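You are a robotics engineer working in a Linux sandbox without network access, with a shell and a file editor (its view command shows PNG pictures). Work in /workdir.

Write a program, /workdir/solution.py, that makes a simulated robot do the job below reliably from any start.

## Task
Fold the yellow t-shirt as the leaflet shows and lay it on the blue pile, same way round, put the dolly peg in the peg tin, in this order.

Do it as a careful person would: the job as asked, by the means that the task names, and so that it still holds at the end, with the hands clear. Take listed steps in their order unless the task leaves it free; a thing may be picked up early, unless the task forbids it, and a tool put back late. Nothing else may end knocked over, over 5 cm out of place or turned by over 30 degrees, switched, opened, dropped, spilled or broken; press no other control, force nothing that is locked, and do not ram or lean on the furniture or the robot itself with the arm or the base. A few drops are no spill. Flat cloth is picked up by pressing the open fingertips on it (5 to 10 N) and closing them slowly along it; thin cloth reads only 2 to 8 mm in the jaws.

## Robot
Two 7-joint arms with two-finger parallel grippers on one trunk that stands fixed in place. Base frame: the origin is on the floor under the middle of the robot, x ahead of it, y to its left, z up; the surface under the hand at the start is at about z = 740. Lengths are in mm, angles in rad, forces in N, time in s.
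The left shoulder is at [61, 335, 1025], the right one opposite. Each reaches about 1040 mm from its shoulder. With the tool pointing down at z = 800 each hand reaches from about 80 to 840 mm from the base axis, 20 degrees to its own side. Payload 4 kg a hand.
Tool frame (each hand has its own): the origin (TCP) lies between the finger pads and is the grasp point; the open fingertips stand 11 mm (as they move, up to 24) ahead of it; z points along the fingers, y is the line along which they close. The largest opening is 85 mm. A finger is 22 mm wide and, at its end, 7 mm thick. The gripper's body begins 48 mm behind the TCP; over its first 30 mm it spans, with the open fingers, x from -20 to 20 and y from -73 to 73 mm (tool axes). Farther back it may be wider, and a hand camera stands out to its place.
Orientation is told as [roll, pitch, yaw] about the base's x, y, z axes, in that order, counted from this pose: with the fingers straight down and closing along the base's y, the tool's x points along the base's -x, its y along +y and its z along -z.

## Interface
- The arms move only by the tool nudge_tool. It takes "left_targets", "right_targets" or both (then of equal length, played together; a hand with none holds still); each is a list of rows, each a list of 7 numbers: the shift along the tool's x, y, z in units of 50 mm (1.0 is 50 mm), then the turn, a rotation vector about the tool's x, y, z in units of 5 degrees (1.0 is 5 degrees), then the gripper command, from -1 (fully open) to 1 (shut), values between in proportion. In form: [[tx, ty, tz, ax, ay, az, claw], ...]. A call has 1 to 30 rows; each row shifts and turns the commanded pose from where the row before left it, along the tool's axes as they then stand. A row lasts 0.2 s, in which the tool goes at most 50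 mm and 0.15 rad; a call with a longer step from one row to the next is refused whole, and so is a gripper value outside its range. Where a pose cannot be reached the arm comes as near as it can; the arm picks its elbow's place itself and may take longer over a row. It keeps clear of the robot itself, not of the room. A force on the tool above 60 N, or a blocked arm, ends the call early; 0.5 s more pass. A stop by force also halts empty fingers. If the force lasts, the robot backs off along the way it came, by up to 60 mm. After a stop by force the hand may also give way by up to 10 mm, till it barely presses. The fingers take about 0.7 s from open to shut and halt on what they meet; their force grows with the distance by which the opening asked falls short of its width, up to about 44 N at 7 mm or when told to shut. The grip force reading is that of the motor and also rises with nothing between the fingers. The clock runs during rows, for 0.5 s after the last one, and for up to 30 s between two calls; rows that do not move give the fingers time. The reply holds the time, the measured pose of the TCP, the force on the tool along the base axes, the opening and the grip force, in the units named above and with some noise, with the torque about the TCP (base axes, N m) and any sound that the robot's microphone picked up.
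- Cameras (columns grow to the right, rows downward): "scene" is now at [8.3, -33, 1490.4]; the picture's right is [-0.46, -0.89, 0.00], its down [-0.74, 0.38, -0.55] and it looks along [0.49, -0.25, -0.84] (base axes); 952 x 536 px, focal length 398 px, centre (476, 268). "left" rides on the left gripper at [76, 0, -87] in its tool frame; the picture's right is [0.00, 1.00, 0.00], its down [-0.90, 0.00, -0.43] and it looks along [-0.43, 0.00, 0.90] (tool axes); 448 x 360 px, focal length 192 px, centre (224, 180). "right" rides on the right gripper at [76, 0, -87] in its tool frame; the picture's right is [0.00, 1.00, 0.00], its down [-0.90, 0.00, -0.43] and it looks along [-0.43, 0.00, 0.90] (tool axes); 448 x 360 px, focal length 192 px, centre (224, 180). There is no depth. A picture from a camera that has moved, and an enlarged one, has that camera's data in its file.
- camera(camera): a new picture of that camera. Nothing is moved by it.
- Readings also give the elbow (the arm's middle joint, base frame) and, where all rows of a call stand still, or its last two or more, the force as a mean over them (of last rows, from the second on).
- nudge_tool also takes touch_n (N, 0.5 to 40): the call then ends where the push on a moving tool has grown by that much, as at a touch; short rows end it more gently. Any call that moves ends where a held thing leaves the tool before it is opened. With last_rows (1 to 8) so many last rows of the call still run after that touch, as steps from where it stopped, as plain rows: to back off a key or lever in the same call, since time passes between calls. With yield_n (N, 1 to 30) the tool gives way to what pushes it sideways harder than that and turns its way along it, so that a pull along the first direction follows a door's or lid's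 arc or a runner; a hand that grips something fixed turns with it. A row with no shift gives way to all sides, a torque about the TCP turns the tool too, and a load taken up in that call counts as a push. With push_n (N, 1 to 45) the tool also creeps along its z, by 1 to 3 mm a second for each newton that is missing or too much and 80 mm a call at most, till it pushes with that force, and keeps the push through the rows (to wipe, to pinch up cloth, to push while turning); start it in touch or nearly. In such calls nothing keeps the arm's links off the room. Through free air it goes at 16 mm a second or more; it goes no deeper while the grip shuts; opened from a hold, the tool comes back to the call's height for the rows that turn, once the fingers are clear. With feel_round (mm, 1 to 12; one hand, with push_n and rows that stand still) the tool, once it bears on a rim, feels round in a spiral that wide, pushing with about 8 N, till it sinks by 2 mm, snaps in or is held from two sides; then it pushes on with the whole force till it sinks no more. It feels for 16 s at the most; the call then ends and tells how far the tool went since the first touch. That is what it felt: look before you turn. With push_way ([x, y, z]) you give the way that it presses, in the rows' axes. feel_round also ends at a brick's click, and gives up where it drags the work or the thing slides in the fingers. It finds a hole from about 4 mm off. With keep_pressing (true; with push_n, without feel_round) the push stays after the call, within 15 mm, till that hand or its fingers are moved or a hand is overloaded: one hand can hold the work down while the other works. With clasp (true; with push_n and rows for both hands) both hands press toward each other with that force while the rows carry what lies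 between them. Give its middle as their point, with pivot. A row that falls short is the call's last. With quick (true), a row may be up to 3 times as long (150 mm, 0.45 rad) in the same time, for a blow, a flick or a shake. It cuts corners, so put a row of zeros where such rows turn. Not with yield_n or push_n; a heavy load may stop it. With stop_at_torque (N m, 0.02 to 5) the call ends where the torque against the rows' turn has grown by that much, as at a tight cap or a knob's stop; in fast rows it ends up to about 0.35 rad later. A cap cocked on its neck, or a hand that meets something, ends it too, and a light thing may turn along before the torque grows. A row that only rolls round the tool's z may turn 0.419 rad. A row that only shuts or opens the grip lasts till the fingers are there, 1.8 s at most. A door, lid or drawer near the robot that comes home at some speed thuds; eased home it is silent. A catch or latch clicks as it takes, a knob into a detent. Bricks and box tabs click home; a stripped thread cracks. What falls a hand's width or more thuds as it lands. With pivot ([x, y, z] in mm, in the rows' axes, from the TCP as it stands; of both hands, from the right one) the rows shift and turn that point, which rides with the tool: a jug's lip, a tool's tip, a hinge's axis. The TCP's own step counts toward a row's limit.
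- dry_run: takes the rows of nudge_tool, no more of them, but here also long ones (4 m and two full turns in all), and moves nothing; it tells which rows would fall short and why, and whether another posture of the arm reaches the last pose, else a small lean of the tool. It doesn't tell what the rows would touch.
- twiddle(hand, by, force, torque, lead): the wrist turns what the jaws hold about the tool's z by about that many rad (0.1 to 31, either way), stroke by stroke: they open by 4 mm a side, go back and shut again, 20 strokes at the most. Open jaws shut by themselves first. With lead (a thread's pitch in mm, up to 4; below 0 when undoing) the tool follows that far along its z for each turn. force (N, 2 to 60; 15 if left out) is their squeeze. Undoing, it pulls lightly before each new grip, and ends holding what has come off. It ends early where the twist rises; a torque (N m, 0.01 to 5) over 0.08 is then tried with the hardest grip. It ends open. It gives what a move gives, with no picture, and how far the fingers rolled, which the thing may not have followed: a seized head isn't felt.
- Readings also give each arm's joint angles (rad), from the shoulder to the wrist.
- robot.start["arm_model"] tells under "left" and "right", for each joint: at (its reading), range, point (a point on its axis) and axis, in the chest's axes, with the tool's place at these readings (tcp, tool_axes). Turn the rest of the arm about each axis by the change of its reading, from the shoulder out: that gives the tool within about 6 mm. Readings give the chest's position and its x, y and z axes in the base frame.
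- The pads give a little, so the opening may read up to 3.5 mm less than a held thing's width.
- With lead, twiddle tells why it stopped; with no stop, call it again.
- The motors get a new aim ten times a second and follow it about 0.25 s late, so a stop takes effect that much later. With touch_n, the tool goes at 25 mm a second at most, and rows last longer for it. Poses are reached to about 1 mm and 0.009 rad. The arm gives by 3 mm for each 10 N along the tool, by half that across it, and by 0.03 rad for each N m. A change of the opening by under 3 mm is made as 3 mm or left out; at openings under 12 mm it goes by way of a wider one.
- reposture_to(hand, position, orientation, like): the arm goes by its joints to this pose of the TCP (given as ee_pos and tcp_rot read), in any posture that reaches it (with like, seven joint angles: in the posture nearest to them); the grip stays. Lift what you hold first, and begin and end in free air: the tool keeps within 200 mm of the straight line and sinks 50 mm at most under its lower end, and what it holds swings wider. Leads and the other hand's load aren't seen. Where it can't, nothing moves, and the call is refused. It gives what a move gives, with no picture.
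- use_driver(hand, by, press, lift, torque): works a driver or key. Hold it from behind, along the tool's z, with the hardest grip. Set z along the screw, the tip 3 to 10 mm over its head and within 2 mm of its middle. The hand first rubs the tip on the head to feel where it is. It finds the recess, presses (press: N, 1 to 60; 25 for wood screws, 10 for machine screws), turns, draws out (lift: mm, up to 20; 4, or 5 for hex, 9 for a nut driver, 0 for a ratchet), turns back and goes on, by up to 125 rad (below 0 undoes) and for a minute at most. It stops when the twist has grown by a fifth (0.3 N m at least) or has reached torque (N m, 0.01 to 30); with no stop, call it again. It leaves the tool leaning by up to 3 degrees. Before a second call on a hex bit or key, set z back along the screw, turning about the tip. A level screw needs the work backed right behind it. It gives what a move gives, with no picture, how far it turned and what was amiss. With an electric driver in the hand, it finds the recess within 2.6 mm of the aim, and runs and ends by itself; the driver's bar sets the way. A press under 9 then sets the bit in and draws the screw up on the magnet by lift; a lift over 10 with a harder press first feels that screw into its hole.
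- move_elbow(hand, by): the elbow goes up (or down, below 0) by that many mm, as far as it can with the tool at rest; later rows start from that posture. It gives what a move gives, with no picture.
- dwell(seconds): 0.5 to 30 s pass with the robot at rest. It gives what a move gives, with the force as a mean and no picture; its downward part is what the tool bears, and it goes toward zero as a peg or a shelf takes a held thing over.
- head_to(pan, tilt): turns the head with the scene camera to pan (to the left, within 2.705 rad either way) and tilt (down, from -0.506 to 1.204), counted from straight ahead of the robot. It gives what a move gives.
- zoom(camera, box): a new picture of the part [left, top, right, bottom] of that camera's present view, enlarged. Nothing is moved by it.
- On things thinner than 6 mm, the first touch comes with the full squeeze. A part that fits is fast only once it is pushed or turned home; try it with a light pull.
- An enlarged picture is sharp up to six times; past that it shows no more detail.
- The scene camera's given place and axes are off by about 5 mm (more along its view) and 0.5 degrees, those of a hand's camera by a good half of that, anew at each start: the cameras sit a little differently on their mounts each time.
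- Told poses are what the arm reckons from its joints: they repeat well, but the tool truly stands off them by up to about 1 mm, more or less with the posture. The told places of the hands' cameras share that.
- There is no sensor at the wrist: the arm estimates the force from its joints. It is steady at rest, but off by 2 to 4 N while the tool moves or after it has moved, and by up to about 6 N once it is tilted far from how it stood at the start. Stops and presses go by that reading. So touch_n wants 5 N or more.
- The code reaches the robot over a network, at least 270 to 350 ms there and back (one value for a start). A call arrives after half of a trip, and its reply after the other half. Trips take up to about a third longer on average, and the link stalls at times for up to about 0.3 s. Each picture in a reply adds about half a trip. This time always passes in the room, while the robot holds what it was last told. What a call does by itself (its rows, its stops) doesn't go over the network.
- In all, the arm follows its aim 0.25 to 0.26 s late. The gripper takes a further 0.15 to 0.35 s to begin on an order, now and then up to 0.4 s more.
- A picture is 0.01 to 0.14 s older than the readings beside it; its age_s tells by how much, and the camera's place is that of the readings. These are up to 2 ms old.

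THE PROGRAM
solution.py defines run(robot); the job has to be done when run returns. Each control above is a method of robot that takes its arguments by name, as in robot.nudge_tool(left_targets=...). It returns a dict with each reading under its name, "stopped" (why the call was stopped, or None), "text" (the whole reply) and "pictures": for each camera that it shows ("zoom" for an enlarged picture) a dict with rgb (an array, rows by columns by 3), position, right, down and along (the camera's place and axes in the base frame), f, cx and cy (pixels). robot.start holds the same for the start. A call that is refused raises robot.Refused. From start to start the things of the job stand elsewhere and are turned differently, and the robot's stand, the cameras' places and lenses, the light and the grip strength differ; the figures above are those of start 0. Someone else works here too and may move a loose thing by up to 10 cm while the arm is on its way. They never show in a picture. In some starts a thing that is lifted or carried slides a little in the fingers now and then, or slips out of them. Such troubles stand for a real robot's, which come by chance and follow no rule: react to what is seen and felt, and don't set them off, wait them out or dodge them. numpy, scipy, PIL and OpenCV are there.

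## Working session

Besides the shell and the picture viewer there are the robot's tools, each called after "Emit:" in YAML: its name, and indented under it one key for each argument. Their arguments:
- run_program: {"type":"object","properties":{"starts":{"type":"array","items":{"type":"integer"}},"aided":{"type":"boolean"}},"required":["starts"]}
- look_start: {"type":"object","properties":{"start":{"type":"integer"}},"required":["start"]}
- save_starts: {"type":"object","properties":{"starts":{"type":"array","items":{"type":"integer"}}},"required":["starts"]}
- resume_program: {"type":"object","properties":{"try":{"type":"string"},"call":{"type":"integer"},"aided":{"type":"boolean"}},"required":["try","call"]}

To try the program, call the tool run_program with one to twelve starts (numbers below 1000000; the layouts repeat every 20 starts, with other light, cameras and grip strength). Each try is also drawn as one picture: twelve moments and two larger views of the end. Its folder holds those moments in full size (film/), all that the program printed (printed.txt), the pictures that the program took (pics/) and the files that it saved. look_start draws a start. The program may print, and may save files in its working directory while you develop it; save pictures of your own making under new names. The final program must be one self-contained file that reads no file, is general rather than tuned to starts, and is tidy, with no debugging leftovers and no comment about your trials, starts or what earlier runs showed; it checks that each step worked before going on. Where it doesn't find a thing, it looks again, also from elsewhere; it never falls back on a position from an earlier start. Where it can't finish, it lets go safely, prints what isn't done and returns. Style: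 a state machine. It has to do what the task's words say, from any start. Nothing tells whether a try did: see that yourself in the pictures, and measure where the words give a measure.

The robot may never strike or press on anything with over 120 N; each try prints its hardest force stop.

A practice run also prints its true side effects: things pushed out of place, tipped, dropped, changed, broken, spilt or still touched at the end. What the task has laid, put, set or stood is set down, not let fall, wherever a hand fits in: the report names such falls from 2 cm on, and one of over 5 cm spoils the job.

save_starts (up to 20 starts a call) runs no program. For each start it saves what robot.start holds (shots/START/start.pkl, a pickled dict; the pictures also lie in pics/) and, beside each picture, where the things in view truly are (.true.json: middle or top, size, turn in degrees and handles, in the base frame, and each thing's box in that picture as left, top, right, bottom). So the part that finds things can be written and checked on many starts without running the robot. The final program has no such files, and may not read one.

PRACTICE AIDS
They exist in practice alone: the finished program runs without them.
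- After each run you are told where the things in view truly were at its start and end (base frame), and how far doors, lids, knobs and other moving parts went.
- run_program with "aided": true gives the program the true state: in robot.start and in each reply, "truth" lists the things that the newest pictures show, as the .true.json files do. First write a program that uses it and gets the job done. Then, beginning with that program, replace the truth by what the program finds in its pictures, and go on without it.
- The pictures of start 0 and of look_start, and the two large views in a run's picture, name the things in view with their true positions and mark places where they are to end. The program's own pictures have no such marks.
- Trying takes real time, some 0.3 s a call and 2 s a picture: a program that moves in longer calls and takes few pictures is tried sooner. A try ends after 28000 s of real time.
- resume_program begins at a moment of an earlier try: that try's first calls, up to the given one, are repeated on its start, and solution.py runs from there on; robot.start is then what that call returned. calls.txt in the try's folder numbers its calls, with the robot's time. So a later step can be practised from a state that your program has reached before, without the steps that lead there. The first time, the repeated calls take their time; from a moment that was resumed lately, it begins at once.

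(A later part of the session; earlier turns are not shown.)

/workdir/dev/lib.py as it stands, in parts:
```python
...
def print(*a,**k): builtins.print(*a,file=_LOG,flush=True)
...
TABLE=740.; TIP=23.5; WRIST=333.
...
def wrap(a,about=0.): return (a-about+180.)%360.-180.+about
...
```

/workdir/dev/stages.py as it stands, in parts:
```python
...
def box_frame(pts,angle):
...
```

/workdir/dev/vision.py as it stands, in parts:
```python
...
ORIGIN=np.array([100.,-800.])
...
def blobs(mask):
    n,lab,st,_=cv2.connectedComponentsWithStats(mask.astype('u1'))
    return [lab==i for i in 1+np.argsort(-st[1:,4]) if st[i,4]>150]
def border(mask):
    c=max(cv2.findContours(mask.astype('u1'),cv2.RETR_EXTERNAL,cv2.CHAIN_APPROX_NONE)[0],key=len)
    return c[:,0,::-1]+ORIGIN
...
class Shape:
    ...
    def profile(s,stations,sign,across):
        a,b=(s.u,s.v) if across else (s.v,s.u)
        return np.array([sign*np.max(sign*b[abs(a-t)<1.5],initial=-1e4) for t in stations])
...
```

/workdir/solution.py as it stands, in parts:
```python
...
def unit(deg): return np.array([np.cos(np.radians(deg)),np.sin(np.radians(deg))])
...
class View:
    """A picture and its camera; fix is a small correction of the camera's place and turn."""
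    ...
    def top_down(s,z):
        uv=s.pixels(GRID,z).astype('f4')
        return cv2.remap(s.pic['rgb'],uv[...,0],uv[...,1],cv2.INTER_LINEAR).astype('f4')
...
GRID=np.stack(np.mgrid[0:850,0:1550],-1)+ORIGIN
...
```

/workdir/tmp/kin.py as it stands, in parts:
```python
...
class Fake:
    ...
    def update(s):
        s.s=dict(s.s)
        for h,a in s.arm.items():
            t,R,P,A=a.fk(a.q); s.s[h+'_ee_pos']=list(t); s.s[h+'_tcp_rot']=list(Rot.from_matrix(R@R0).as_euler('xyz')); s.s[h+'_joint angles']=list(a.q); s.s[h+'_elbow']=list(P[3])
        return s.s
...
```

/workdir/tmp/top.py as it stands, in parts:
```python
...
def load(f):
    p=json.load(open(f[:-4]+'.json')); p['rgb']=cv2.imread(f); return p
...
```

Emit:
run_program:
  starts: [20,22,24,25,26,31,33,34,35,23,28,37]
  aided: true

```text
start 20: the program ran to its end; ended at 18 s after 13 calls; force stops 0; side effects: none; picture: runs/012_start20/film.png
truly, at the start (base frame, mm): yellow t-shirt middle [542.0, -52.0, 742.0], its own corners (two of the hem, then the upper outer ends) [[306.0, 108.0, 742.0], [315.0, -225.0, 742.0], [664.0, -301.0, 743.0], [650.0, 203.0, 743.0]], the middle of its top edge [745.0, -46.0, 742.0], 100% lying open; dolly peg middle [459.0, 180.0, 748.0], turned -19.0 degrees; peg tin top [665.0, -450.0, 744.0], turned -90.0 degrees; folded blue t-shirt middle [457.0, -426.0, 771.0], turned -83.0 degrees; folded blue t-shirt middle [457.0, -419.0, 750.0], turned -86.0 degrees; peg tin middle [665.0, -450.0, 757.0], turned -90.0 degrees
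truly, at the end (base frame, mm): yellow t-shirt middle [542.0, -52.0, 742.0], its own corners (two of the hem, then the upper outer ends) [[306.0, 108.0, 742.0], [315.0, -225.0, 742.0], [664.0, -301.0, 743.0], [650.0, 203.0, 743.0]], the middle of its top edge [745.0, -46.0, 742.0], 100% lying open; dolly peg middle [459.0, 180.0, 748.0], turned -19.0 degrees; peg tin top [665.0, -450.0, 744.0], turned -90.0 degrees; peg tin middle [665.0, -450.0, 757.0], turned -90.0 degrees; folded blue t-shirt middle [457.0, -426.0, 771.0], turned -83.0 degrees; folded blue t-shirt middle [457.0, -419.0, 750.0], turned -86.0 degrees; bar of soap middle [940.0, -600.0, 755.0], turned -96.0 degrees; leaflet middle [897.0, -140.0, 873.0], turned -90.0 degrees

start 22: the program ran to its end; ended at 18 s after 13 calls; force stops 0; side effects: none; picture: runs/012_start22/film.png
truly, at the start (base frame, mm): yellow t-shirt middle [435.0, 1.0, 742.0], its own corners (two of the hem, then the upper outer ends) [[199.0, 161.0, 742.0], [209.0, -172.0, 742.0], [557.0, -248.0, 743.0], [542.0, 257.0, 743.0]], the middle of its top edge [638.0, 7.0, 742.0], 100% lying open; dolly peg middle [455.0, 287.0, 748.0], turned -177.0 degrees; peg tin top [565.0, -400.0, 744.0], turned -90.0 degrees; folded blue t-shirt middle [368.0, -362.0, 771.0], turned -99.0 degrees; folded blue t-shirt middle [366.0, -363.0, 750.0], turned -102.0 degrees; peg tin middle [565.0, -400.0, 757.0], turned -90.0 degrees
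truly, at the end (base frame, mm): yellow t-shirt middle [435.0, 1.0, 742.0], its own corners (two of the hem, then the upper outer ends) [[199.0, 161.0, 742.0], [209.0, -172.0, 742.0], [557.0, -248.0, 743.0], [542.0, 257.0, 743.0]], the middle of its top edge [638.0, 7.0, 742.0], 100% lying open; dolly peg middle [455.0, 287.0, 748.0], turned -177.0 degrees; peg tin top [565.0, -400.0, 744.0], turned -90.0 degrees; peg tin middle [565.0, -400.0, 757.0], turned -90.0 degrees; folded blue t-shirt middle [368.0, -362.0, 771.0], turned -99.0 degrees; folded blue t-shirt middle [366.0, -363.0, 750.0], turned -102.0 degrees; bar of soap middle [840.0, -550.0, 755.0], turned -96.0 degrees; leaflet middle [810.0, -109.0, 873.0], turned -86.0 degrees

start 24: the program ran to its end; ended at 28 s after 13 calls; force stops 0; side effects: none; picture: runs/012_start24/film.png
truly, at the start (base frame, mm): yellow t-shirt middle [452.0, -47.0, 742.0], its own corners (two of the hem, then the upper outer ends) [[222.0, 121.0, 742.0], [219.0, -212.0, 742.0], [564.0, -301.0, 743.0], [569.0, 204.0, 743.0]], the middle of its top edge [655.0, -49.0, 742.0], 100% lying open; dolly peg middle [300.0, 178.0, 748.0], turned -107.0 degrees; peg tin top [565.0, -450.0, 744.0], turned -90.0 degrees; peg tin middle [565.0, -450.0, 757.0], turned -90.0 degrees; folded blue t-shirt middle [360.0, -410.0, 771.0], turned -103.0 degrees; folded blue t-shirt middle [359.0, -408.0, 750.0], turned -106.0 degrees; leaflet middle [809.0, -106.0, 873.0], turned -96.0 degrees; bar of soap middle [840.0, -600.0, 755.0], turned -96.0 degrees
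truly, at the end (base frame, mm): yellow t-shirt middle [452.0, -47.0, 742.0], its own corners (two of the hem, then the upper outer ends) [[222.0, 121.0, 742.0], [219.0, -212.0, 742.0], [564.0, -301.0, 743.0], [569.0, 204.0, 743.0]], the middle of its top edge [655.0, -49.0, 742.0], 100% lying open; dolly peg middle [300.0, 178.0, 748.0], turned -107.0 degrees; peg tin top [565.0, -450.0, 744.0], turned -90.0 degrees; peg tin middle [565.0, -450.0, 757.0], turned -90.0 degrees; folded blue t-shirt middle [360.0, -410.0, 771.0], turned -103.0 degrees; folded blue t-shirt middle [359.0, -408.0, 750.0], turned -106.0 degrees; bar of soap middle [840.0, -600.0, 755.0], turned -96.0 degrees; leaflet middle [809.0, -106.0, 873.0], turned -96.0 degrees

start 25: the program ran to its end; ended at 27 s after 13 calls; force stops 0; side effects: none; picture: runs/012_start25/film.png
truly, at the start (base frame, mm): yellow t-shirt middle [533.0, -109.0, 742.0], its own corners (two of the hem, then the upper outer ends) [[300.0, 55.0, 742.0], [303.0, -278.0, 742.0], [650.0, -360.0, 743.0], [645.0, 144.0, 743.0]], the middle of its top edge [736.0, -107.0, 742.0], 100% lying open; dolly peg middle [392.0, 236.0, 748.0], turned -58.0 degrees; peg tin top [615.0, -500.0, 744.0], turned -90.0 degrees; folded blue t-shirt middle [406.0, -457.0, 771.0], turned -104.0 degrees; folded blue t-shirt middle [404.0, -455.0, 750.0], turned -107.0 degrees; peg tin middle [615.0, -500.0, 757.0], turned -90.0 degrees
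truly, at the end (base frame, mm): yellow t-shirt middle [533.0, -109.0, 742.0], its own corners (two of the hem, then the upper outer ends) [[300.0, 55.0, 742.0], [303.0, -278.0, 742.0], [650.0, -360.0, 743.0], [645.0, 144.0, 743.0]], the middle of its top edge [736.0, -107.0, 742.0], 100% lying open; dolly peg middle [392.0, 236.0, 748.0], turned -58.0 degrees; peg tin top [615.0, -500.0, 744.0], turned -90.0 degrees; peg tin middle [615.0, -500.0, 757.0], turned -90.0 degrees; folded blue t-shirt middle [406.0, -457.0, 771.0], turned -104.0 degrees; folded blue t-shirt middle [404.0, -455.0, 750.0], turned -107.0 degrees; bar of soap middle [890.0, -650.0, 755.0], turned -96.0 degrees; leaflet middle [849.0, -172.0, 873.0], turned -94.0 degrees

start 26: the program ran to its end; ended at 17 s after 13 calls; force stops 0; side effects: none; picture: runs/012_start26/film.png
truly, at the start (base frame, mm): yellow t-shirt middle [469.0, 37.0, 742.0], its own corners (two of the hem, then the upper outer ends) [[238.0, 204.0, 742.0], [237.0, -129.0, 742.0], [583.0, -216.0, 743.0], [585.0, 289.0, 743.0]], the middle of its top edge [672.0, 36.0, 742.0], 100% lying open; dolly peg middle [292.0, 329.0, 748.0], turned -128.0 degrees; peg tin top [565.0, -350.0, 744.0], turned -90.0 degrees; folded blue t-shirt middle [339.0, -274.0, 771.0], turned -93.0 degrees; peg tin middle [565.0, -350.0, 757.0], turned -90.0 degrees; folded blue t-shirt middle [337.0, -273.0, 750.0], turned -95.0 degrees; leaflet middle [819.0, -48.0, 873.0], turned -90.0 degrees
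truly, at the end (base frame, mm): yellow t-shirt middle [469.0, 37.0, 742.0], its own corners (two of the hem, then the upper outer ends) [[238.0, 204.0, 742.0], [237.0, -129.0, 742.0], [583.0, -216.0, 743.0], [585.0, 289.0, 743.0]], the middle of its top edge [672.0, 36.0, 742.0], 100% lying open; dolly peg middle [292.0, 329.0, 748.0], turned -128.0 degrees; peg tin top [565.0, -350.0, 744.0], turned -90.0 degrees; peg tin middle [565.0, -350.0, 757.0], turned -90.0 degrees; folded blue t-shirt middle [339.0, -274.0, 771.0], turned -93.0 degrees; folded blue t-shirt middle [337.0, -273.0, 750.0], turned -95.0 degrees; bar of soap middle [840.0, -500.0, 755.0], turned -96.0 degrees; leaflet middle [819.0, -48.0, 873.0], turned -90.0 degrees

start 31: the program ran to its end; ended at 18 s after 13 calls; force stops 0; side effects: none; picture: runs/012_start31/film.png
truly, at the start (base frame, mm): yellow t-shirt middle [555.0, -24.0, 742.0], its own corners (two of the hem, then the upper outer ends) [[299.0, 102.0, 742.0], [354.0, -226.0, 742.0], [709.0, -254.0, 743.0], [627.0, 243.0, 743.0]], the middle of its top edge [755.0, 9.0, 742.0], 100% lying open; dolly peg middle [468.0, 286.0, 748.0], turned -115.0 degrees; peg tin top [665.0, -450.0, 744.0], turned -90.0 degrees; folded blue t-shirt middle [473.0, -412.0, 771.0], turned -78.0 degrees; folded blue t-shirt middle [472.0, -403.0, 750.0], turned -81.0 degrees; peg tin middle [665.0, -450.0, 757.0], turned -90.0 degrees
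truly, at the end (base frame, mm): yellow t-shirt middle [555.0, -24.0, 742.0], its own corners (two of the hem, then the upper outer ends) [[299.0, 102.0, 742.0], [354.0, -226.0, 742.0], [709.0, -254.0, 743.0], [627.0, 243.0, 743.0]], the middle of its top edge [755.0, 9.0, 742.0], 100% lying open; dolly peg middle [468.0, 286.0, 748.0], turned -115.0 degrees; peg tin top [665.0, -450.0, 744.0], turned -90.0 degrees; peg tin middle [665.0, -450.0, 757.0], turned -90.0 degrees; folded blue t-shirt middle [473.0, -412.0, 771.0], turned -78.0 degrees; folded blue t-shirt middle [472.0, -403.0, 750.0], turned -81.0 degrees; bar of soap middle [940.0, -600.0, 755.0], turned -96.0 degrees; leaflet middle [921.0, -116.0, 873.0], turned -94.0 degrees

start 33: the program ran to its end; ended at 26 s after 13 calls; force stops 0; side effects: none; picture: runs/012_start33/film.png
truly, at the start (base frame, mm): yellow t-shirt middle [440.0, 63.0, 742.0], its own corners (two of the hem, then the upper outer ends) [[195.0, 209.0, 742.0], [224.0, -123.0, 742.0], [576.0, -178.0, 743.0], [532.0, 325.0, 743.0]], the middle of its top edge [642.0, 81.0, 742.0], 100% lying open; dolly peg middle [304.0, 363.0, 748.0], turned 109.0 degrees; peg tin top [565.0, -350.0, 744.0], turned -90.0 degrees; folded blue t-shirt middle [366.0, -313.0, 771.0], turned -75.0 degrees; peg tin middle [565.0, -350.0, 757.0], turned -90.0 degrees; folded blue t-shirt middle [364.0, -305.0, 750.0], turned -77.0 degrees; leaflet middle [819.0, 61.0, 873.0], turned -89.0 degrees
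truly, at the end (base frame, mm): yellow t-shirt middle [440.0, 63.0, 742.0], its own corners (two of the hem, then the upper outer ends) [[195.0, 209.0, 742.0], [224.0, -123.0, 742.0], [576.0, -178.0, 743.0], [532.0, 325.0, 743.0]], the middle of its top edge [642.0, 81.0, 742.0], 100% lying open; dolly peg middle [304.0, 363.0, 748.0], turned 109.0 degrees; peg tin top [565.0, -350.0, 744.0], turned -90.0 degrees; peg tin middle [565.0, -350.0, 757.0], turned -90.0 degrees; folded blue t-shirt middle [366.0, -313.0, 771.0], turned -75.0 degrees; folded blue t-shirt middle [364.0, -305.0, 750.0], turned -77.0 degrees; bar of soap middle [840.0, -500.0, 755.0], turned -96.0 degrees

start 34: the program ran to its end; ended at 29 s after 13 calls; force stops 0; side effects: none; picture: runs/012_start34/film.png
truly, at the start (base frame, mm): yellow t-shirt middle [549.0, -119.0, 742.0], its own corners (two of the hem, then the upper outer ends) [[338.0, 73.0, 742.0], [300.0, -258.0, 742.0], [634.0, -383.0, 743.0], [692.0, 118.0, 743.0]], the middle of its top edge [751.0, -142.0, 742.0], 100% lying open; dolly peg middle [383.0, 164.0, 748.0], turned 134.0 degrees; peg tin top [665.0, -550.0, 744.0], turned -90.0 degrees; folded blue t-shirt middle [438.0, -575.0, 771.0], turned -88.0 degrees; folded blue t-shirt middle [437.0, -571.0, 750.0], turned -91.0 degrees; peg tin middle [665.0, -550.0, 757.0], turned -90.0 degrees
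truly, at the end (base frame, mm): yellow t-shirt middle [549.0, -119.0, 742.0], its own corners (two of the hem, then the upper outer ends) [[338.0, 73.0, 742.0], [300.0, -258.0, 742.0], [634.0, -383.0, 743.0], [692.0, 118.0, 743.0]], the middle of its top edge [751.0, -142.0, 742.0], 100% lying open; dolly peg middle [383.0, 164.0, 748.0], turned 134.0 degrees; peg tin top [665.0, -550.0, 744.0], turned -90.0 degrees; peg tin middle [665.0, -550.0, 757.0], turned -90.0 degrees; folded blue t-shirt middle [438.0, -575.0, 771.0], turned -88.0 degrees; folded blue t-shirt middle [437.0, -571.0, 750.0], turned -91.0 degrees; bar of soap middle [940.0, -700.0, 755.0], turned -96.0 degrees

start 35: the program ran to its end; ended at 17 s after 13 calls; force stops 0; side effects: none; picture: runs/012_start35/film.png
truly, at the start (base frame, mm): yellow t-shirt middle [466.0, 60.0, 742.0], its own corners (two of the hem, then the upper outer ends) [[235.0, 226.0, 742.0], [235.0, -107.0, 742.0], [581.0, -193.0, 743.0], [581.0, 312.0, 743.0]], the middle of its top edge [669.0, 60.0, 742.0], 100% lying open; dolly peg middle [367.0, 401.0, 748.0], turned -172.0 degrees; peg tin top [565.0, -350.0, 744.0], turned -90.0 degrees; folded blue t-shirt middle [367.0, -334.0, 771.0], turned -69.0 degrees; peg tin middle [565.0, -350.0, 757.0], turned -90.0 degrees; folded blue t-shirt middle [365.0, -330.0, 750.0], turned -72.0 degrees; leaflet middle [816.0, -55.0, 873.0], turned -91.0 degrees
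truly, at the end (base frame, mm): yellow t-shirt middle [466.0, 60.0, 742.0], its own corners (two of the hem, then the upper outer ends) [[235.0, 226.0, 742.0], [235.0, -107.0, 742.0], [581.0, -193.0, 743.0], [581.0, 312.0, 743.0]], the middle of its top edge [669.0, 60.0, 742.0], 100% lying open; dolly peg middle [367.0, 401.0, 748.0], turned -172.0 degrees; peg tin top [565.0, -350.0, 744.0], turned -90.0 degrees; peg tin middle [565.0, -350.0, 757.0], turned -90.0 degrees; folded blue t-shirt middle [367.0, -334.0, 771.0], turned -69.0 degrees; folded blue t-shirt middle [365.0, -330.0, 750.0], turned -72.0 degrees; bar of soap middle [840.0, -500.0, 755.0], turned -96.0 degrees; leaflet middle [816.0, -55.0, 873.0], turned -91.0 degrees

start 23: the program ran to its end; ended at 17 s after 13 calls; force stops 0; side effects: none; picture: runs/012_start23/film.png
truly, at the start (base frame, mm): yellow t-shirt middle [578.0, -29.0, 742.0], its own corners (two of the hem, then the upper outer ends) [[349.0, 140.0, 742.0], [345.0, -193.0, 742.0], [690.0, -283.0, 743.0], [696.0, 222.0, 743.0]], the middle of its top edge [781.0, -32.0, 742.0], 100% lying open; dolly peg middle [383.0, 363.0, 748.0], turned -163.0 degrees; peg tin top [665.0, -500.0, 744.0], turned -90.0 degrees; folded blue t-shirt middle [459.0, -515.0, 771.0], turned -86.0 degrees; folded blue t-shirt middle [460.0, -509.0, 750.0], turned -88.0 degrees; peg tin middle [665.0, -500.0, 757.0], turned -90.0 degrees; leaflet middle [918.0, -258.0, 873.0], turned -88.0 degrees
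truly, at the end (base frame, mm): yellow t-shirt middle [578.0, -29.0, 742.0], its own corners (two of the hem, then the upper outer ends) [[349.0, 140.0, 742.0], [345.0, -193.0, 742.0], [690.0, -283.0, 743.0], [696.0, 222.0, 743.0]], the middle of its top edge [781.0, -32.0, 742.0], 100% lying open; dolly peg middle [383.0, 363.0, 748.0], turned -163.0 degrees; peg tin top [665.0, -500.0, 744.0], turned -90.0 degrees; peg tin middle [665.0, -500.0, 757.0], turned -90.0 degrees; folded blue t-shirt middle [459.0, -515.0, 771.0], turned -86.0 degrees; folded blue t-shirt middle [460.0, -509.0, 750.0], turned -88.0 degrees; bar of soap middle [940.0, -650.0, 755.0], turned -96.0 degrees; leaflet middle [918.0, -258.0, 873.0], turned -88.0 degrees

start 28: the program ran to its end; ended at 16 s after 13 calls; force stops 0; side effects: none; picture: runs/012_start28/film.png
truly, at the start (base frame, mm): yellow t-shirt middle [439.0, 69.0, 742.0], its own corners (two of the hem, then the upper outer ends) [[212.0, 242.0, 742.0], [203.0, -91.0, 742.0], [547.0, -187.0, 743.0], [561.0, 318.0, 743.0]], the middle of its top edge [642.0, 63.0, 742.0], 100% lying open; dolly peg middle [435.0, 383.0, 748.0], turned -42.0 degrees; peg tin top [565.0, -350.0, 744.0], turned -90.0 degrees; peg tin middle [565.0, -350.0, 757.0], turned -90.0 degrees; folded blue t-shirt middle [378.0, -365.0, 771.0], turned -92.0 degrees; folded blue t-shirt middle [377.0, -363.0, 750.0], turned -94.0 degrees; leaflet middle [811.0, 17.0, 873.0], turned -89.0 degrees
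truly, at the end (base frame, mm): yellow t-shirt middle [439.0, 69.0, 742.0], its own corners (two of the hem, then the upper outer ends) [[212.0, 242.0, 742.0], [203.0, -91.0, 742.0], [547.0, -187.0, 743.0], [561.0, 318.0, 743.0]], the middle of its top edge [642.0, 63.0, 742.0], 100% lying open; dolly peg middle [435.0, 383.0, 748.0], turned -42.0 degrees; peg tin top [565.0, -350.0, 744.0], turned -90.0 degrees; peg tin middle [565.0, -350.0, 757.0], turned -90.0 degrees; folded blue t-shirt middle [378.0, -365.0, 771.0], turned -92.0 degrees; folded blue t-shirt middle [377.0, -363.0, 750.0], turned -94.0 degrees; bar of soap middle [840.0, -500.0, 755.0], turned -96.0 degrees; leaflet middle [811.0, 17.0, 873.0], turned -89.0 degrees

start 37: the program ran to its end; ended at 17 s after 13 calls; force stops 0; side effects: none; picture: runs/012_start37/film.png
truly, at the start (base frame, mm): yellow t-shirt middle [420.0, 73.0, 742.0], its own corners (two of the hem, then the upper outer ends) [[189.0, 240.0, 742.0], [188.0, -93.0, 742.0], [534.0, -180.0, 743.0], [536.0, 325.0, 743.0]], the middle of its top edge [623.0, 72.0, 742.0], 100% lying open; dolly peg middle [327.0, 361.0, 748.0], turned 110.0 degrees; peg tin top [565.0, -350.0, 744.0], turned -90.0 degrees; peg tin middle [565.0, -350.0, 757.0], turned -90.0 degrees; folded blue t-shirt middle [352.0, -393.0, 771.0], turned -94.0 degrees; folded blue t-shirt middle [350.0, -394.0, 750.0], turned -97.0 degrees; leaflet middle [824.0, 8.0, 873.0], turned -88.0 degrees
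truly, at the end (base frame, mm): yellow t-shirt middle [420.0, 73.0, 742.0], its own corners (two of the hem, then the upper outer ends) [[189.0, 240.0, 742.0], [188.0, -93.0, 742.0], [534.0, -180.0, 743.0], [536.0, 325.0, 743.0]], the middle of its top edge [623.0, 72.0, 742.0], 100% lying open; dolly peg middle [327.0, 361.0, 748.0], turned 110.0 degrees; peg tin top [565.0, -350.0, 744.0], turned -90.0 degrees; peg tin middle [565.0, -350.0, 757.0], turned -90.0 degrees; folded blue t-shirt middle [352.0, -393.0, 771.0], turned -94.0 degrees; folded blue t-shirt middle [350.0, -394.0, 750.0], turned -97.0 degrees; bar of soap middle [840.0, -500.0, 755.0], turned -96.0 degrees; leaflet middle [824.0, 8.0, 873.0], turned -88.0 degrees
```

```bash
cd /workdir && grep -l Traceback runs/012*/log.txt; grep -h TEXT runs/012*/log.txt | sort | uniq -c | head; cat > tmp/d1.py <<'EOF'
import pickle,glob,cv2,numpy as np
rows=[]
for k in (20,24,33,34):
    T=pickle.load(open(f'runs/012_start{k}/data.pkl','rb')); D={t:p for t,p,_ in T}
    ims=[cv2.resize(D['scene']['scene']['rgb'],(640,360)),D['peg']['left']['rgb'],D['pile']['right']['rgb'],D['tin']['right']['rgb']]
    rows.append(np.hstack(ims))
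cv2.imwrite('tmp/a.png',np.vstack(rows)[...,::-1])
print({t:[ (k,v['rgb'].shape,v['f']) for k,v in p.items()] for t,p,_ in T})
EOF
python3 tmp/d1.py
```

```text
{'scene': [('scene', (536, 952, 3), 412.5)], 'zpeg': [('zoom', (536, 952, 3), 1083.7)], 'zpile': [('zoom', (536, 952, 3), 877.3)], 'parkleft': [('left', (360, 448, 3), 191.7)], 'peg': [('left', (360, 448, 3), 191.7)], 'pile': [('right', (360, 448, 3), 191.7)], 'peg2': [('left', (360, 448, 3), 191.7)], 'tin': [('right', (360, 448, 3), 191.7)]}
```

View /workdir/tmp/a.png

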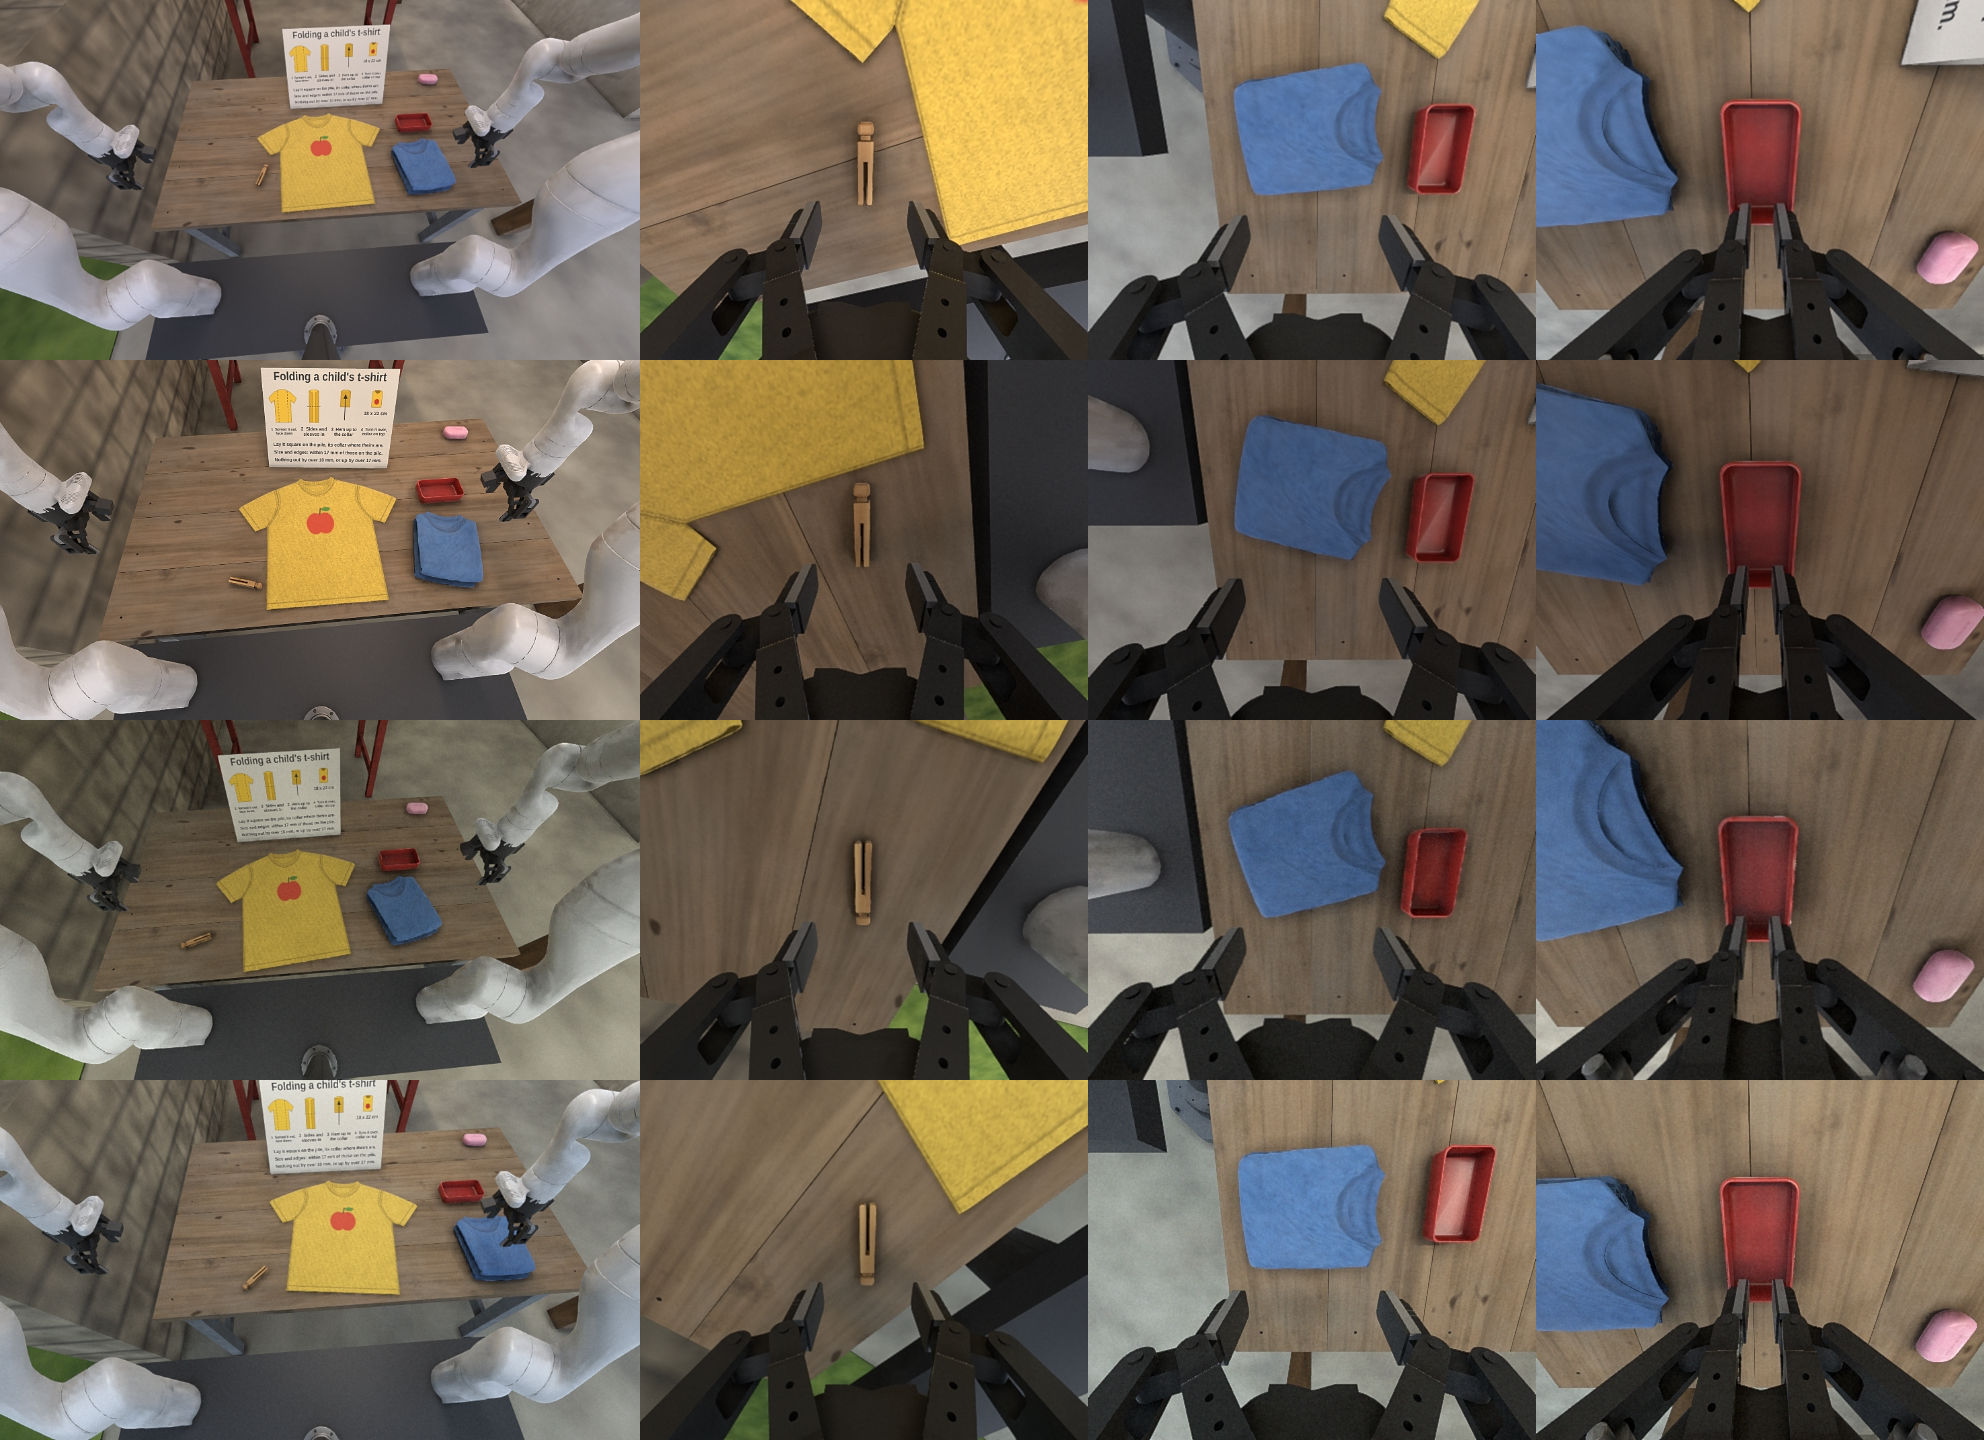

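```bash
cd /workdir && cat > tmp/d2.py <<'EOF'
import pickle,glob,cv2,numpy as np,runpy,os
os.chdir('/workdir/tmp'); g=runpy.run_path('/workdir/solution.py'); globals().update({k:v for k,v in g.items() if k[0]!='_' and k!='print'})
rows=[]
for d in sorted(glob.glob('/workdir/runs/012_start*')):
    T=pickle.load(open(d+'/data.pkl','rb')); D={t:list(p.values())[0] for t,p,_ in T}; tt=sum([t for _,_,t in T],[])
    peg=[t for t in tt if t['name']=='dolly peg'][0]; c=np.array(peg['centre'][:2]); s=d[-2:]
    for name in('zpeg','peg'):
        im=cv2.GaussianBlur(View(D[name],'x').top_down(752),(0,0),1.2); q=GRID-c; u,v=q@unit(peg['yaw']),q@unit(peg['yaw']+90)
        on=im[(abs(u)<40)&(abs(v)<6)]; on=on[on[:,0]>np.median(on[:,0])].mean(0); off=np.median(im[(abs(u)<40)&(abs(v)>18)&(abs(v)<28)],0)
        r,g_,b=im.transpose(2,0,1); y=np.median(im[(g_-1.25*b>.22*g_+12)&(r>.9*g_)&(r<1.4*g_)],0)
        s+=' | %s g/r %.2f b/r %.2f  table %s %.2f %.2f yel %.2f %.2f'%(on.round(),on[1]/on[0],on[2]/on[0],off.round(),off[1]/off[0],off[2]/off[0],y[1]/y[0],y[2]/y[0])
    print(s)
EOF
python3 tmp/d2.py
```

```text
20 | [166. 124.  84.] g/r 0.74 b/r 0.50  table [118.  94.  75.] 0.80 0.64 yel 0.81 0.37 | [176. 133.  93.] g/r 0.76 b/r 0.53  table [117.  97.  80.] 0.83 0.68 yel 0.82 0.38
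22 | [180. 140.  90.] g/r 0.78 b/r 0.50  table [123. 101.  76.] 0.83 0.62 yel 0.83 0.36 | [198. 153. 103.] g/r 0.77 b/r 0.52  table [134. 110.  87.] 0.82 0.65 yel 0.85 0.40
23 | [152. 109.  68.] g/r 0.72 b/r 0.45  table [105.  84.  65.] 0.80 0.62 yel 0.80 0.34 | [148. 111.  76.] g/r 0.75 b/r 0.51  table [95. 77. 61.] 0.80 0.64 yel 0.81 0.42
24 | [186. 137.  88.] g/r 0.74 b/r 0.47  table [115.  91.  70.] 0.79 0.60 yel 0.79 0.34 | [131.  98.  65.] g/r 0.75 b/r 0.50  table [80. 66. 52.] 0.81 0.65 yel 0.80 0.35
25 | [190. 162. 117.] g/r 0.85 b/r 0.62  table [126. 113.  95.] 0.90 0.76 yel 0.90 0.44 | [192. 157. 109.] g/r 0.82 b/r 0.57  table [131. 114.  94.] 0.88 0.72 yel 0.87 0.41
26 | [172. 136.  91.] g/r 0.79 b/r 0.53  table [115.  98.  76.] 0.85 0.66 yel 0.86 0.38 | [148. 119.  82.] g/r 0.80 b/r 0.56  table [102.  88.  71.] 0.86 0.70 yel 0.88 0.42
28 | [172. 128.  81.] g/r 0.74 b/r 0.47  table [143. 112.  79.] 0.78 0.55 yel 0.81 0.34 | [163. 123.  80.] g/r 0.76 b/r 0.49  table [109.  88.  69.] 0.81 0.63 yel 0.82 0.36
31 | [168. 133.  92.] g/r 0.79 b/r 0.55  table [121. 103.  83.] 0.84 0.68 yel 0.85 0.39 | [153. 127.  87.] g/r 0.83 b/r 0.57  table [102.  91.  75.] 0.89 0.74 yel 0.89 0.42
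33 | [133. 101.  63.] g/r 0.76 b/r 0.47  table [89. 76. 58.] 0.85 0.65 yel 0.85 0.36 | [138. 106.  72.] g/r 0.77 b/r 0.52  table [94. 80. 65.] 0.85 0.69 yel 0.84 0.38
34 | [155. 126.  91.] g/r 0.81 b/r 0.59  table [112.  94.  71.] 0.84 0.63 yel 0.85 0.39 | [143. 116.  79.] g/r 0.81 b/r 0.55  table [95. 83. 68.] 0.87 0.71 yel 0.85 0.38
35 | [192. 145.  93.] g/r 0.76 b/r 0.48  table [135. 112.  87.] 0.83 0.65 yel 0.83 0.37 | [174. 135.  92.] g/r 0.77 b/r 0.53  table [126. 103.  79.] 0.82 0.63 yel 0.84 0.41
37 | [175. 136.  91.] g/r 0.78 b/r 0.52  table [105.  87.  71.] 0.83 0.68 yel 0.84 0.38 | [151. 117.  78.] g/r 0.78 b/r 0.52  table [101.  84.  67.] 0.84 0.67 yel 0.84 0.38
```

```bash
cd /workdir && cat > dev/find.py <<'EOF'
from collections import namedtuple
Box=namedtuple('Box','centre angle length width')
def bounding_box(pts):
    centre,size,angle=cv2.minAreaRect(pts.astype('f4'))
    if size[1]>size[0]: angle+=90
    return Box(np.array(centre),wrap(2*angle)/2,max(size),min(size))
def patches(mask,least=150):
    n,lab,st,_=cv2.connectedComponentsWithStats(mask.astype('u1'))
    return [np.argwhere(lab[y:y+h,x:x+w]==i)+(y,x) for i,(x,y,w,h,area) in enumerate(st) if i and area>least]
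def disc(d): return cv2.getStructuringElement(cv2.MORPH_ELLIPSE,(d,d))
def opened(m,d): return cv2.morphologyEx(m.astype('u1'),cv2.MORPH_OPEN,disc(d))>0
def closed(m,d): return cv2.morphologyEx(m.astype('u1'),cv2.MORPH_CLOSE,disc(d))>0
def grown(m,d): return cv2.dilate(m.astype('u1'),disc(d))>0
def channels(view,z): return cv2.GaussianBlur(view.top_down(z),(0,0),1.).transpose(2,0,1)
def find_peg(view,z=TABLE+12,dbg=False):
    r,g,b=channels(view,z)
    warmth=np.clip(r-b,0,255)
    ground=cv2.medianBlur(warmth.astype('u1'),61).astype('f4')
    shirt=grown(opened((b<.58*g)&(r<1.45*g),19),11)
    contrast=warmth/np.maximum(ground,12)-1
    mask=opened(closed(opened((contrast>.35)&(r<1.6*g)&~shirt,3),11),7)
    found=[]
    for p in patches(mask,600):
        box=bounding_box(p+ORIGIN); c=np.mean(contrast[tuple(p.T)]); fill=len(p)/(box.length*box.width)
        if dbg and 60<box.length<130 and box.width<40: builtins.print('   ',box,round(c,2),round(fill,2),np.median(ground[tuple(p.T)]))
        if 76<box.length<108 and 10<box.width<28 and fill>.65 and np.median(ground[tuple(p.T)])>14: found.append((c,box))
    return max(found,key=lambda f:f[0])[1] if found else None
def find_tin(view,z=TABLE+35,dbg=False):
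    r,g,b=channels(view,z)
    mask=opened(closed((r>1.75*g)&(r>1.75*b)&(r>25),9),5)
    found=[]
    for p in patches(mask,3000):
        box=bounding_box(p+ORIGIN); fill=cv2.contourArea(cv2.convexHull(p.astype('i4')))/(box.length*box.width)
        if dbg: builtins.print('   ',box,round(fill,2))
        if 125<box.length<175 and 62<box.width<110 and fill>.82: found.append((fill,box))
    return max(found,key=lambda f:f[0])[1] if found else None
def blue(view,z):
    r,g,b=channels(view,z); return opened((b>1.3*r+4)&(b>1.1*g),7)
EOF
cat dev/lib.py dev/vision.py dev/stages.py dev/find.py > tmp/v.py; cat > tmp/d3.py <<'EOF'
import pickle,glob,cv2,numpy as np,runpy,os,json,sys
os.chdir('/workdir/tmp'); g=runpy.run_path('/workdir/tmp/v.py'); globals().update({k:v for k,v in g.items() if k[0]!='_' and k!='print'})
def err(bx,t,k='centre'):
    if bx is None: return '%-22s'%'-'
    return '%-22s'%('%d,%d a%d %dx%d'%(*(bx.centre-t[k][:2]).round(),round(wrap(2*(bx.angle-t['yaw']))/2),bx.length,bx.width))
for d in sorted(glob.glob('/workdir/runs/012_start*')):
    T=pickle.load(open(d+'/data.pkl','rb')); D={t:View(list(p.values())[0],'x') for t,p,_ in T}; tt=sum([t for _,_,t in T],[])
    peg=[t for t in tt if t['name']=='dolly peg'][0]; tin=[t for t in tt if t['name']=='peg tin' and 'centre' in t][0]
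    print(d[-2:],*[err(find_peg(D[n]),peg) for n in('scene','zpeg','peg','peg2')],'|',*[err(find_tin(D[n]),tin) for n in('scene','pile','tin')],[n for n in('zpile','pile','tin') if find_peg(D[n])],[n for n in('zpeg','peg','peg2','parkleft') if find_tin(D[n])])
EOF
python3 tmp/d3.py
```

```text
20 5,-7 a0 91x18          5,-7 a0 90x18          1,0 a0 94x17           1,-1 a0 93x17          | -15,6 a0 150x99        -10,-2 a0 137x88       2,-2 a0 137x75         [] []
22 -1,-4 a1 90x19         -1,-4 a0 91x17         -1,2 a0 92x17          0,2 a1 93x17           | -14,5 a0 148x95        -6,1 a0 140x89         -1,1 a0 140x76         [] []
23 0,3 a2 93x19           0,3 a1 94x19           4,0 a1 97x18           5,1 a1 99x18           | -2,15 a1 155x103       -8,0 a0 143x93         -2,2 a0 143x78         [] []
24 2,3 a1 95x17           2,3 a1 94x17           3,0 a1 94x17           3,0 a1 94x17           | -2,6 a0 154x99         -7,-4 a0 140x91        0,-5 a0 142x78         [] []
25 1,10 a0 95x26          0,10 a0 94x24          0,-1 a2 94x18          -1,-1 a0 94x17         | -8,15 a0 152x99        -14,0 a0 137x89        -2,3 a0 136x74         [] []
26 4,2 a-1 93x17          4,2 a0 93x16           1,0 a-1 93x17          1,1 a-1 93x16          | -10,4 a0 146x94        -8,1 a1 137x89         1,0 a0 137x74          [] []
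28 -2,-10 a0 91x18        -3,-10 a-3 90x22       0,-2 a-1 97x17         -1,-1 a0 99x18         | -13,-3 a0 149x97       -8,4 a0 143x90         -1,3 a0 139x76         [] []
31 13,14 a0 96x19         13,13 a0 97x17         -1,-2 a0 93x17         -1,-1 a0 95x17         | 0,17 a0 149x102        -9,-1 a1 137x87        -2,-1 a0 138x74        [] []
33 0,2 a-2 92x24          -1,1 a-1 93x23         1,0 a0 94x17           1,0 a0 94x17           | -11,6 a0 149x100       -14,1 a0 137x89        -2,2 a0 135x74         [] []
34 -4,-10 a1 89x19        -4,-10 a1 89x19        -3,-1 a0 93x17         -3,-1 a1 93x17         | -30,16 a0 150x95       -12,-3 a0 136x88       0,0 a0 136x74          [] []
35 1,1 a-1 90x19          1,1 a-1 92x19          1,1 a0 93x16           0,1 a0 93x16           | -12,0 a0 149x95        -10,-2 a0 140x88       -4,-2 a0 142x77        [] []
37 -1,-4 a-1 92x19        -2,-4 a-1 92x17        1,0 a-1 95x18          0,1 a0 95x18           | -16,2 a0 146x94        -12,-2 a0 139x88       -2,0 a0 139x76         [] []
```

```bash
cd /workdir && cat > tmp/d4.py <<'EOF'
import pickle,glob,cv2,numpy as np,runpy,os,json,sys
os.chdir('/workdir/tmp'); g=runpy.run_path('/workdir/tmp/v.py'); globals().update({k:v for k,v in g.items() if k[0]!='_' and k!='print'})
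A=[]
for d in sorted(glob.glob('/workdir/runs/012_start*')):
    T=pickle.load(open(d+'/data.pkl','rb')); D={t:View(list(p.values())[0],'x') for t,p,_ in T}; tt=sum([t for _,_,t in T],[])
    P=[t for t in tt if t['name']=='folded blue t-shirt']; pile=max(P,key=lambda t:t['centre'][2]); low=min(P,key=lambda t:t['centre'][2]); c=np.array(pile['centre'][:2]); a=pile['yaw']+90
    s=d[-2:]+' low %s %d'%(np.array(low['centre'][:2])-c,low['yaw']-pile['yaw'])
    for n,z in(('pile',778),('zpile',778)):
        pts=border(blobs(blue(D[n],z))[0]); sh=box_frame(pts,0); cu,cv=c@sh.eu,c@sh.ev
        s+=' | a %.1f v %.1f w %.0f near %.0f far %.0f tip %.0f'%(sh.angle-a,sh.mid-cv,2*sh.half,sh.near(sh.mid)-cu,sh.profile([sh.mid],1,False)[0]-cu,sh.u.max()-cu)
    print(s)
    im=D['pile'].top_down(778); i,j=(c-ORIGIN).astype(int); im=im[i+150:i-150:-1,j+150:j-150:-1].astype('u1').copy()
    q=np.array([c+u*unit(a)+v*unit(a+90) for u,v in((114.5,94.5),(114.5,-94.5),(-114.5,-94.5),(-114.5,94.5))]); cv2.polylines(im,[np.round((c+150-q)[:,::-1]).astype('i4')],True,(255,255,0),1); A.append(im)
cv2.imwrite('a.png',np.vstack([np.hstack(A[:6]),np.hstack(A[6:])])[...,::-1])
EOF
python3 tmp/d4.py
```

```text
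20 low [0. 7.] -3 | a 0.4 v -3.3 w 172 near -106 far 94 tip 105 | a -1.6 v 10.1 w 188 near -129 far 89 tip 102
22 low [-2. -1.] -3 | a 0.1 v 2.2 w 175 near -109 far 95 tip 106 | a -1.1 v 5.1 w 184 near -130 far 89 tip 101
23 low [1. 6.] -2 | a 1.1 v 1.8 w 175 near -111 far 94 tip 104 | a -0.2 v 14.0 w 192 near -117 far 102 tip 116
24 low [-1.  2.] -3 | a 0.5 v -4.5 w 175 near -107 far 96 tip 108 | a -0.7 v 6.8 w 186 near -124 far 99 tip 112
25 low [-2.  2.] -3 | a -0.1 v 0.4 w 172 near -108 far 92 tip 102 | a -0.6 v 12.7 w 188 near -131 far 94 tip 106
26 low [-2.  1.] -2 | a 1.6 v -2.5 w 173 near -106 far 95 tip 107 | a -0.3 v 4.8 w 183 near -125 far 93 tip 106
28 low [-1.  2.] -2 | a 1.5 v 4.0 w 175 near -110 far 94 tip 106 | a -0.0 v -1.3 w 186 near -128 far 91 tip 103
31 low [-1.  9.] -3 | a 0.7 v -0.8 w 176 near -112 far 93 tip 105 | a -1.4 v 16.9 w 191 near -115 far 106 tip 119
33 low [-2.  8.] -2 | a 0.9 v 1.3 w 172 near -108 far 92 tip 102 | a 0.0 v 8.1 w 189 near -123 far 95 tip 106
34 low [-1.  4.] -3 | a 0.3 v -1.2 w 171 near -105 far 94 tip 105 | a 4.6 v 28.1 w 179 near -134 far 84 tip 95
35 low [-2.  4.] -3 | a 0.9 v -0.3 w 174 near -112 far 91 tip 102 | a -0.7 v 6.1 w 191 near -124 far 91 tip 103
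37 low [-2. -1.] -3 | a 0.3 v 0.0 w 174 near -111 far 92 tip 103 | a -0.8 v 4.2 w 186 near -130 far 88 tip 100
```

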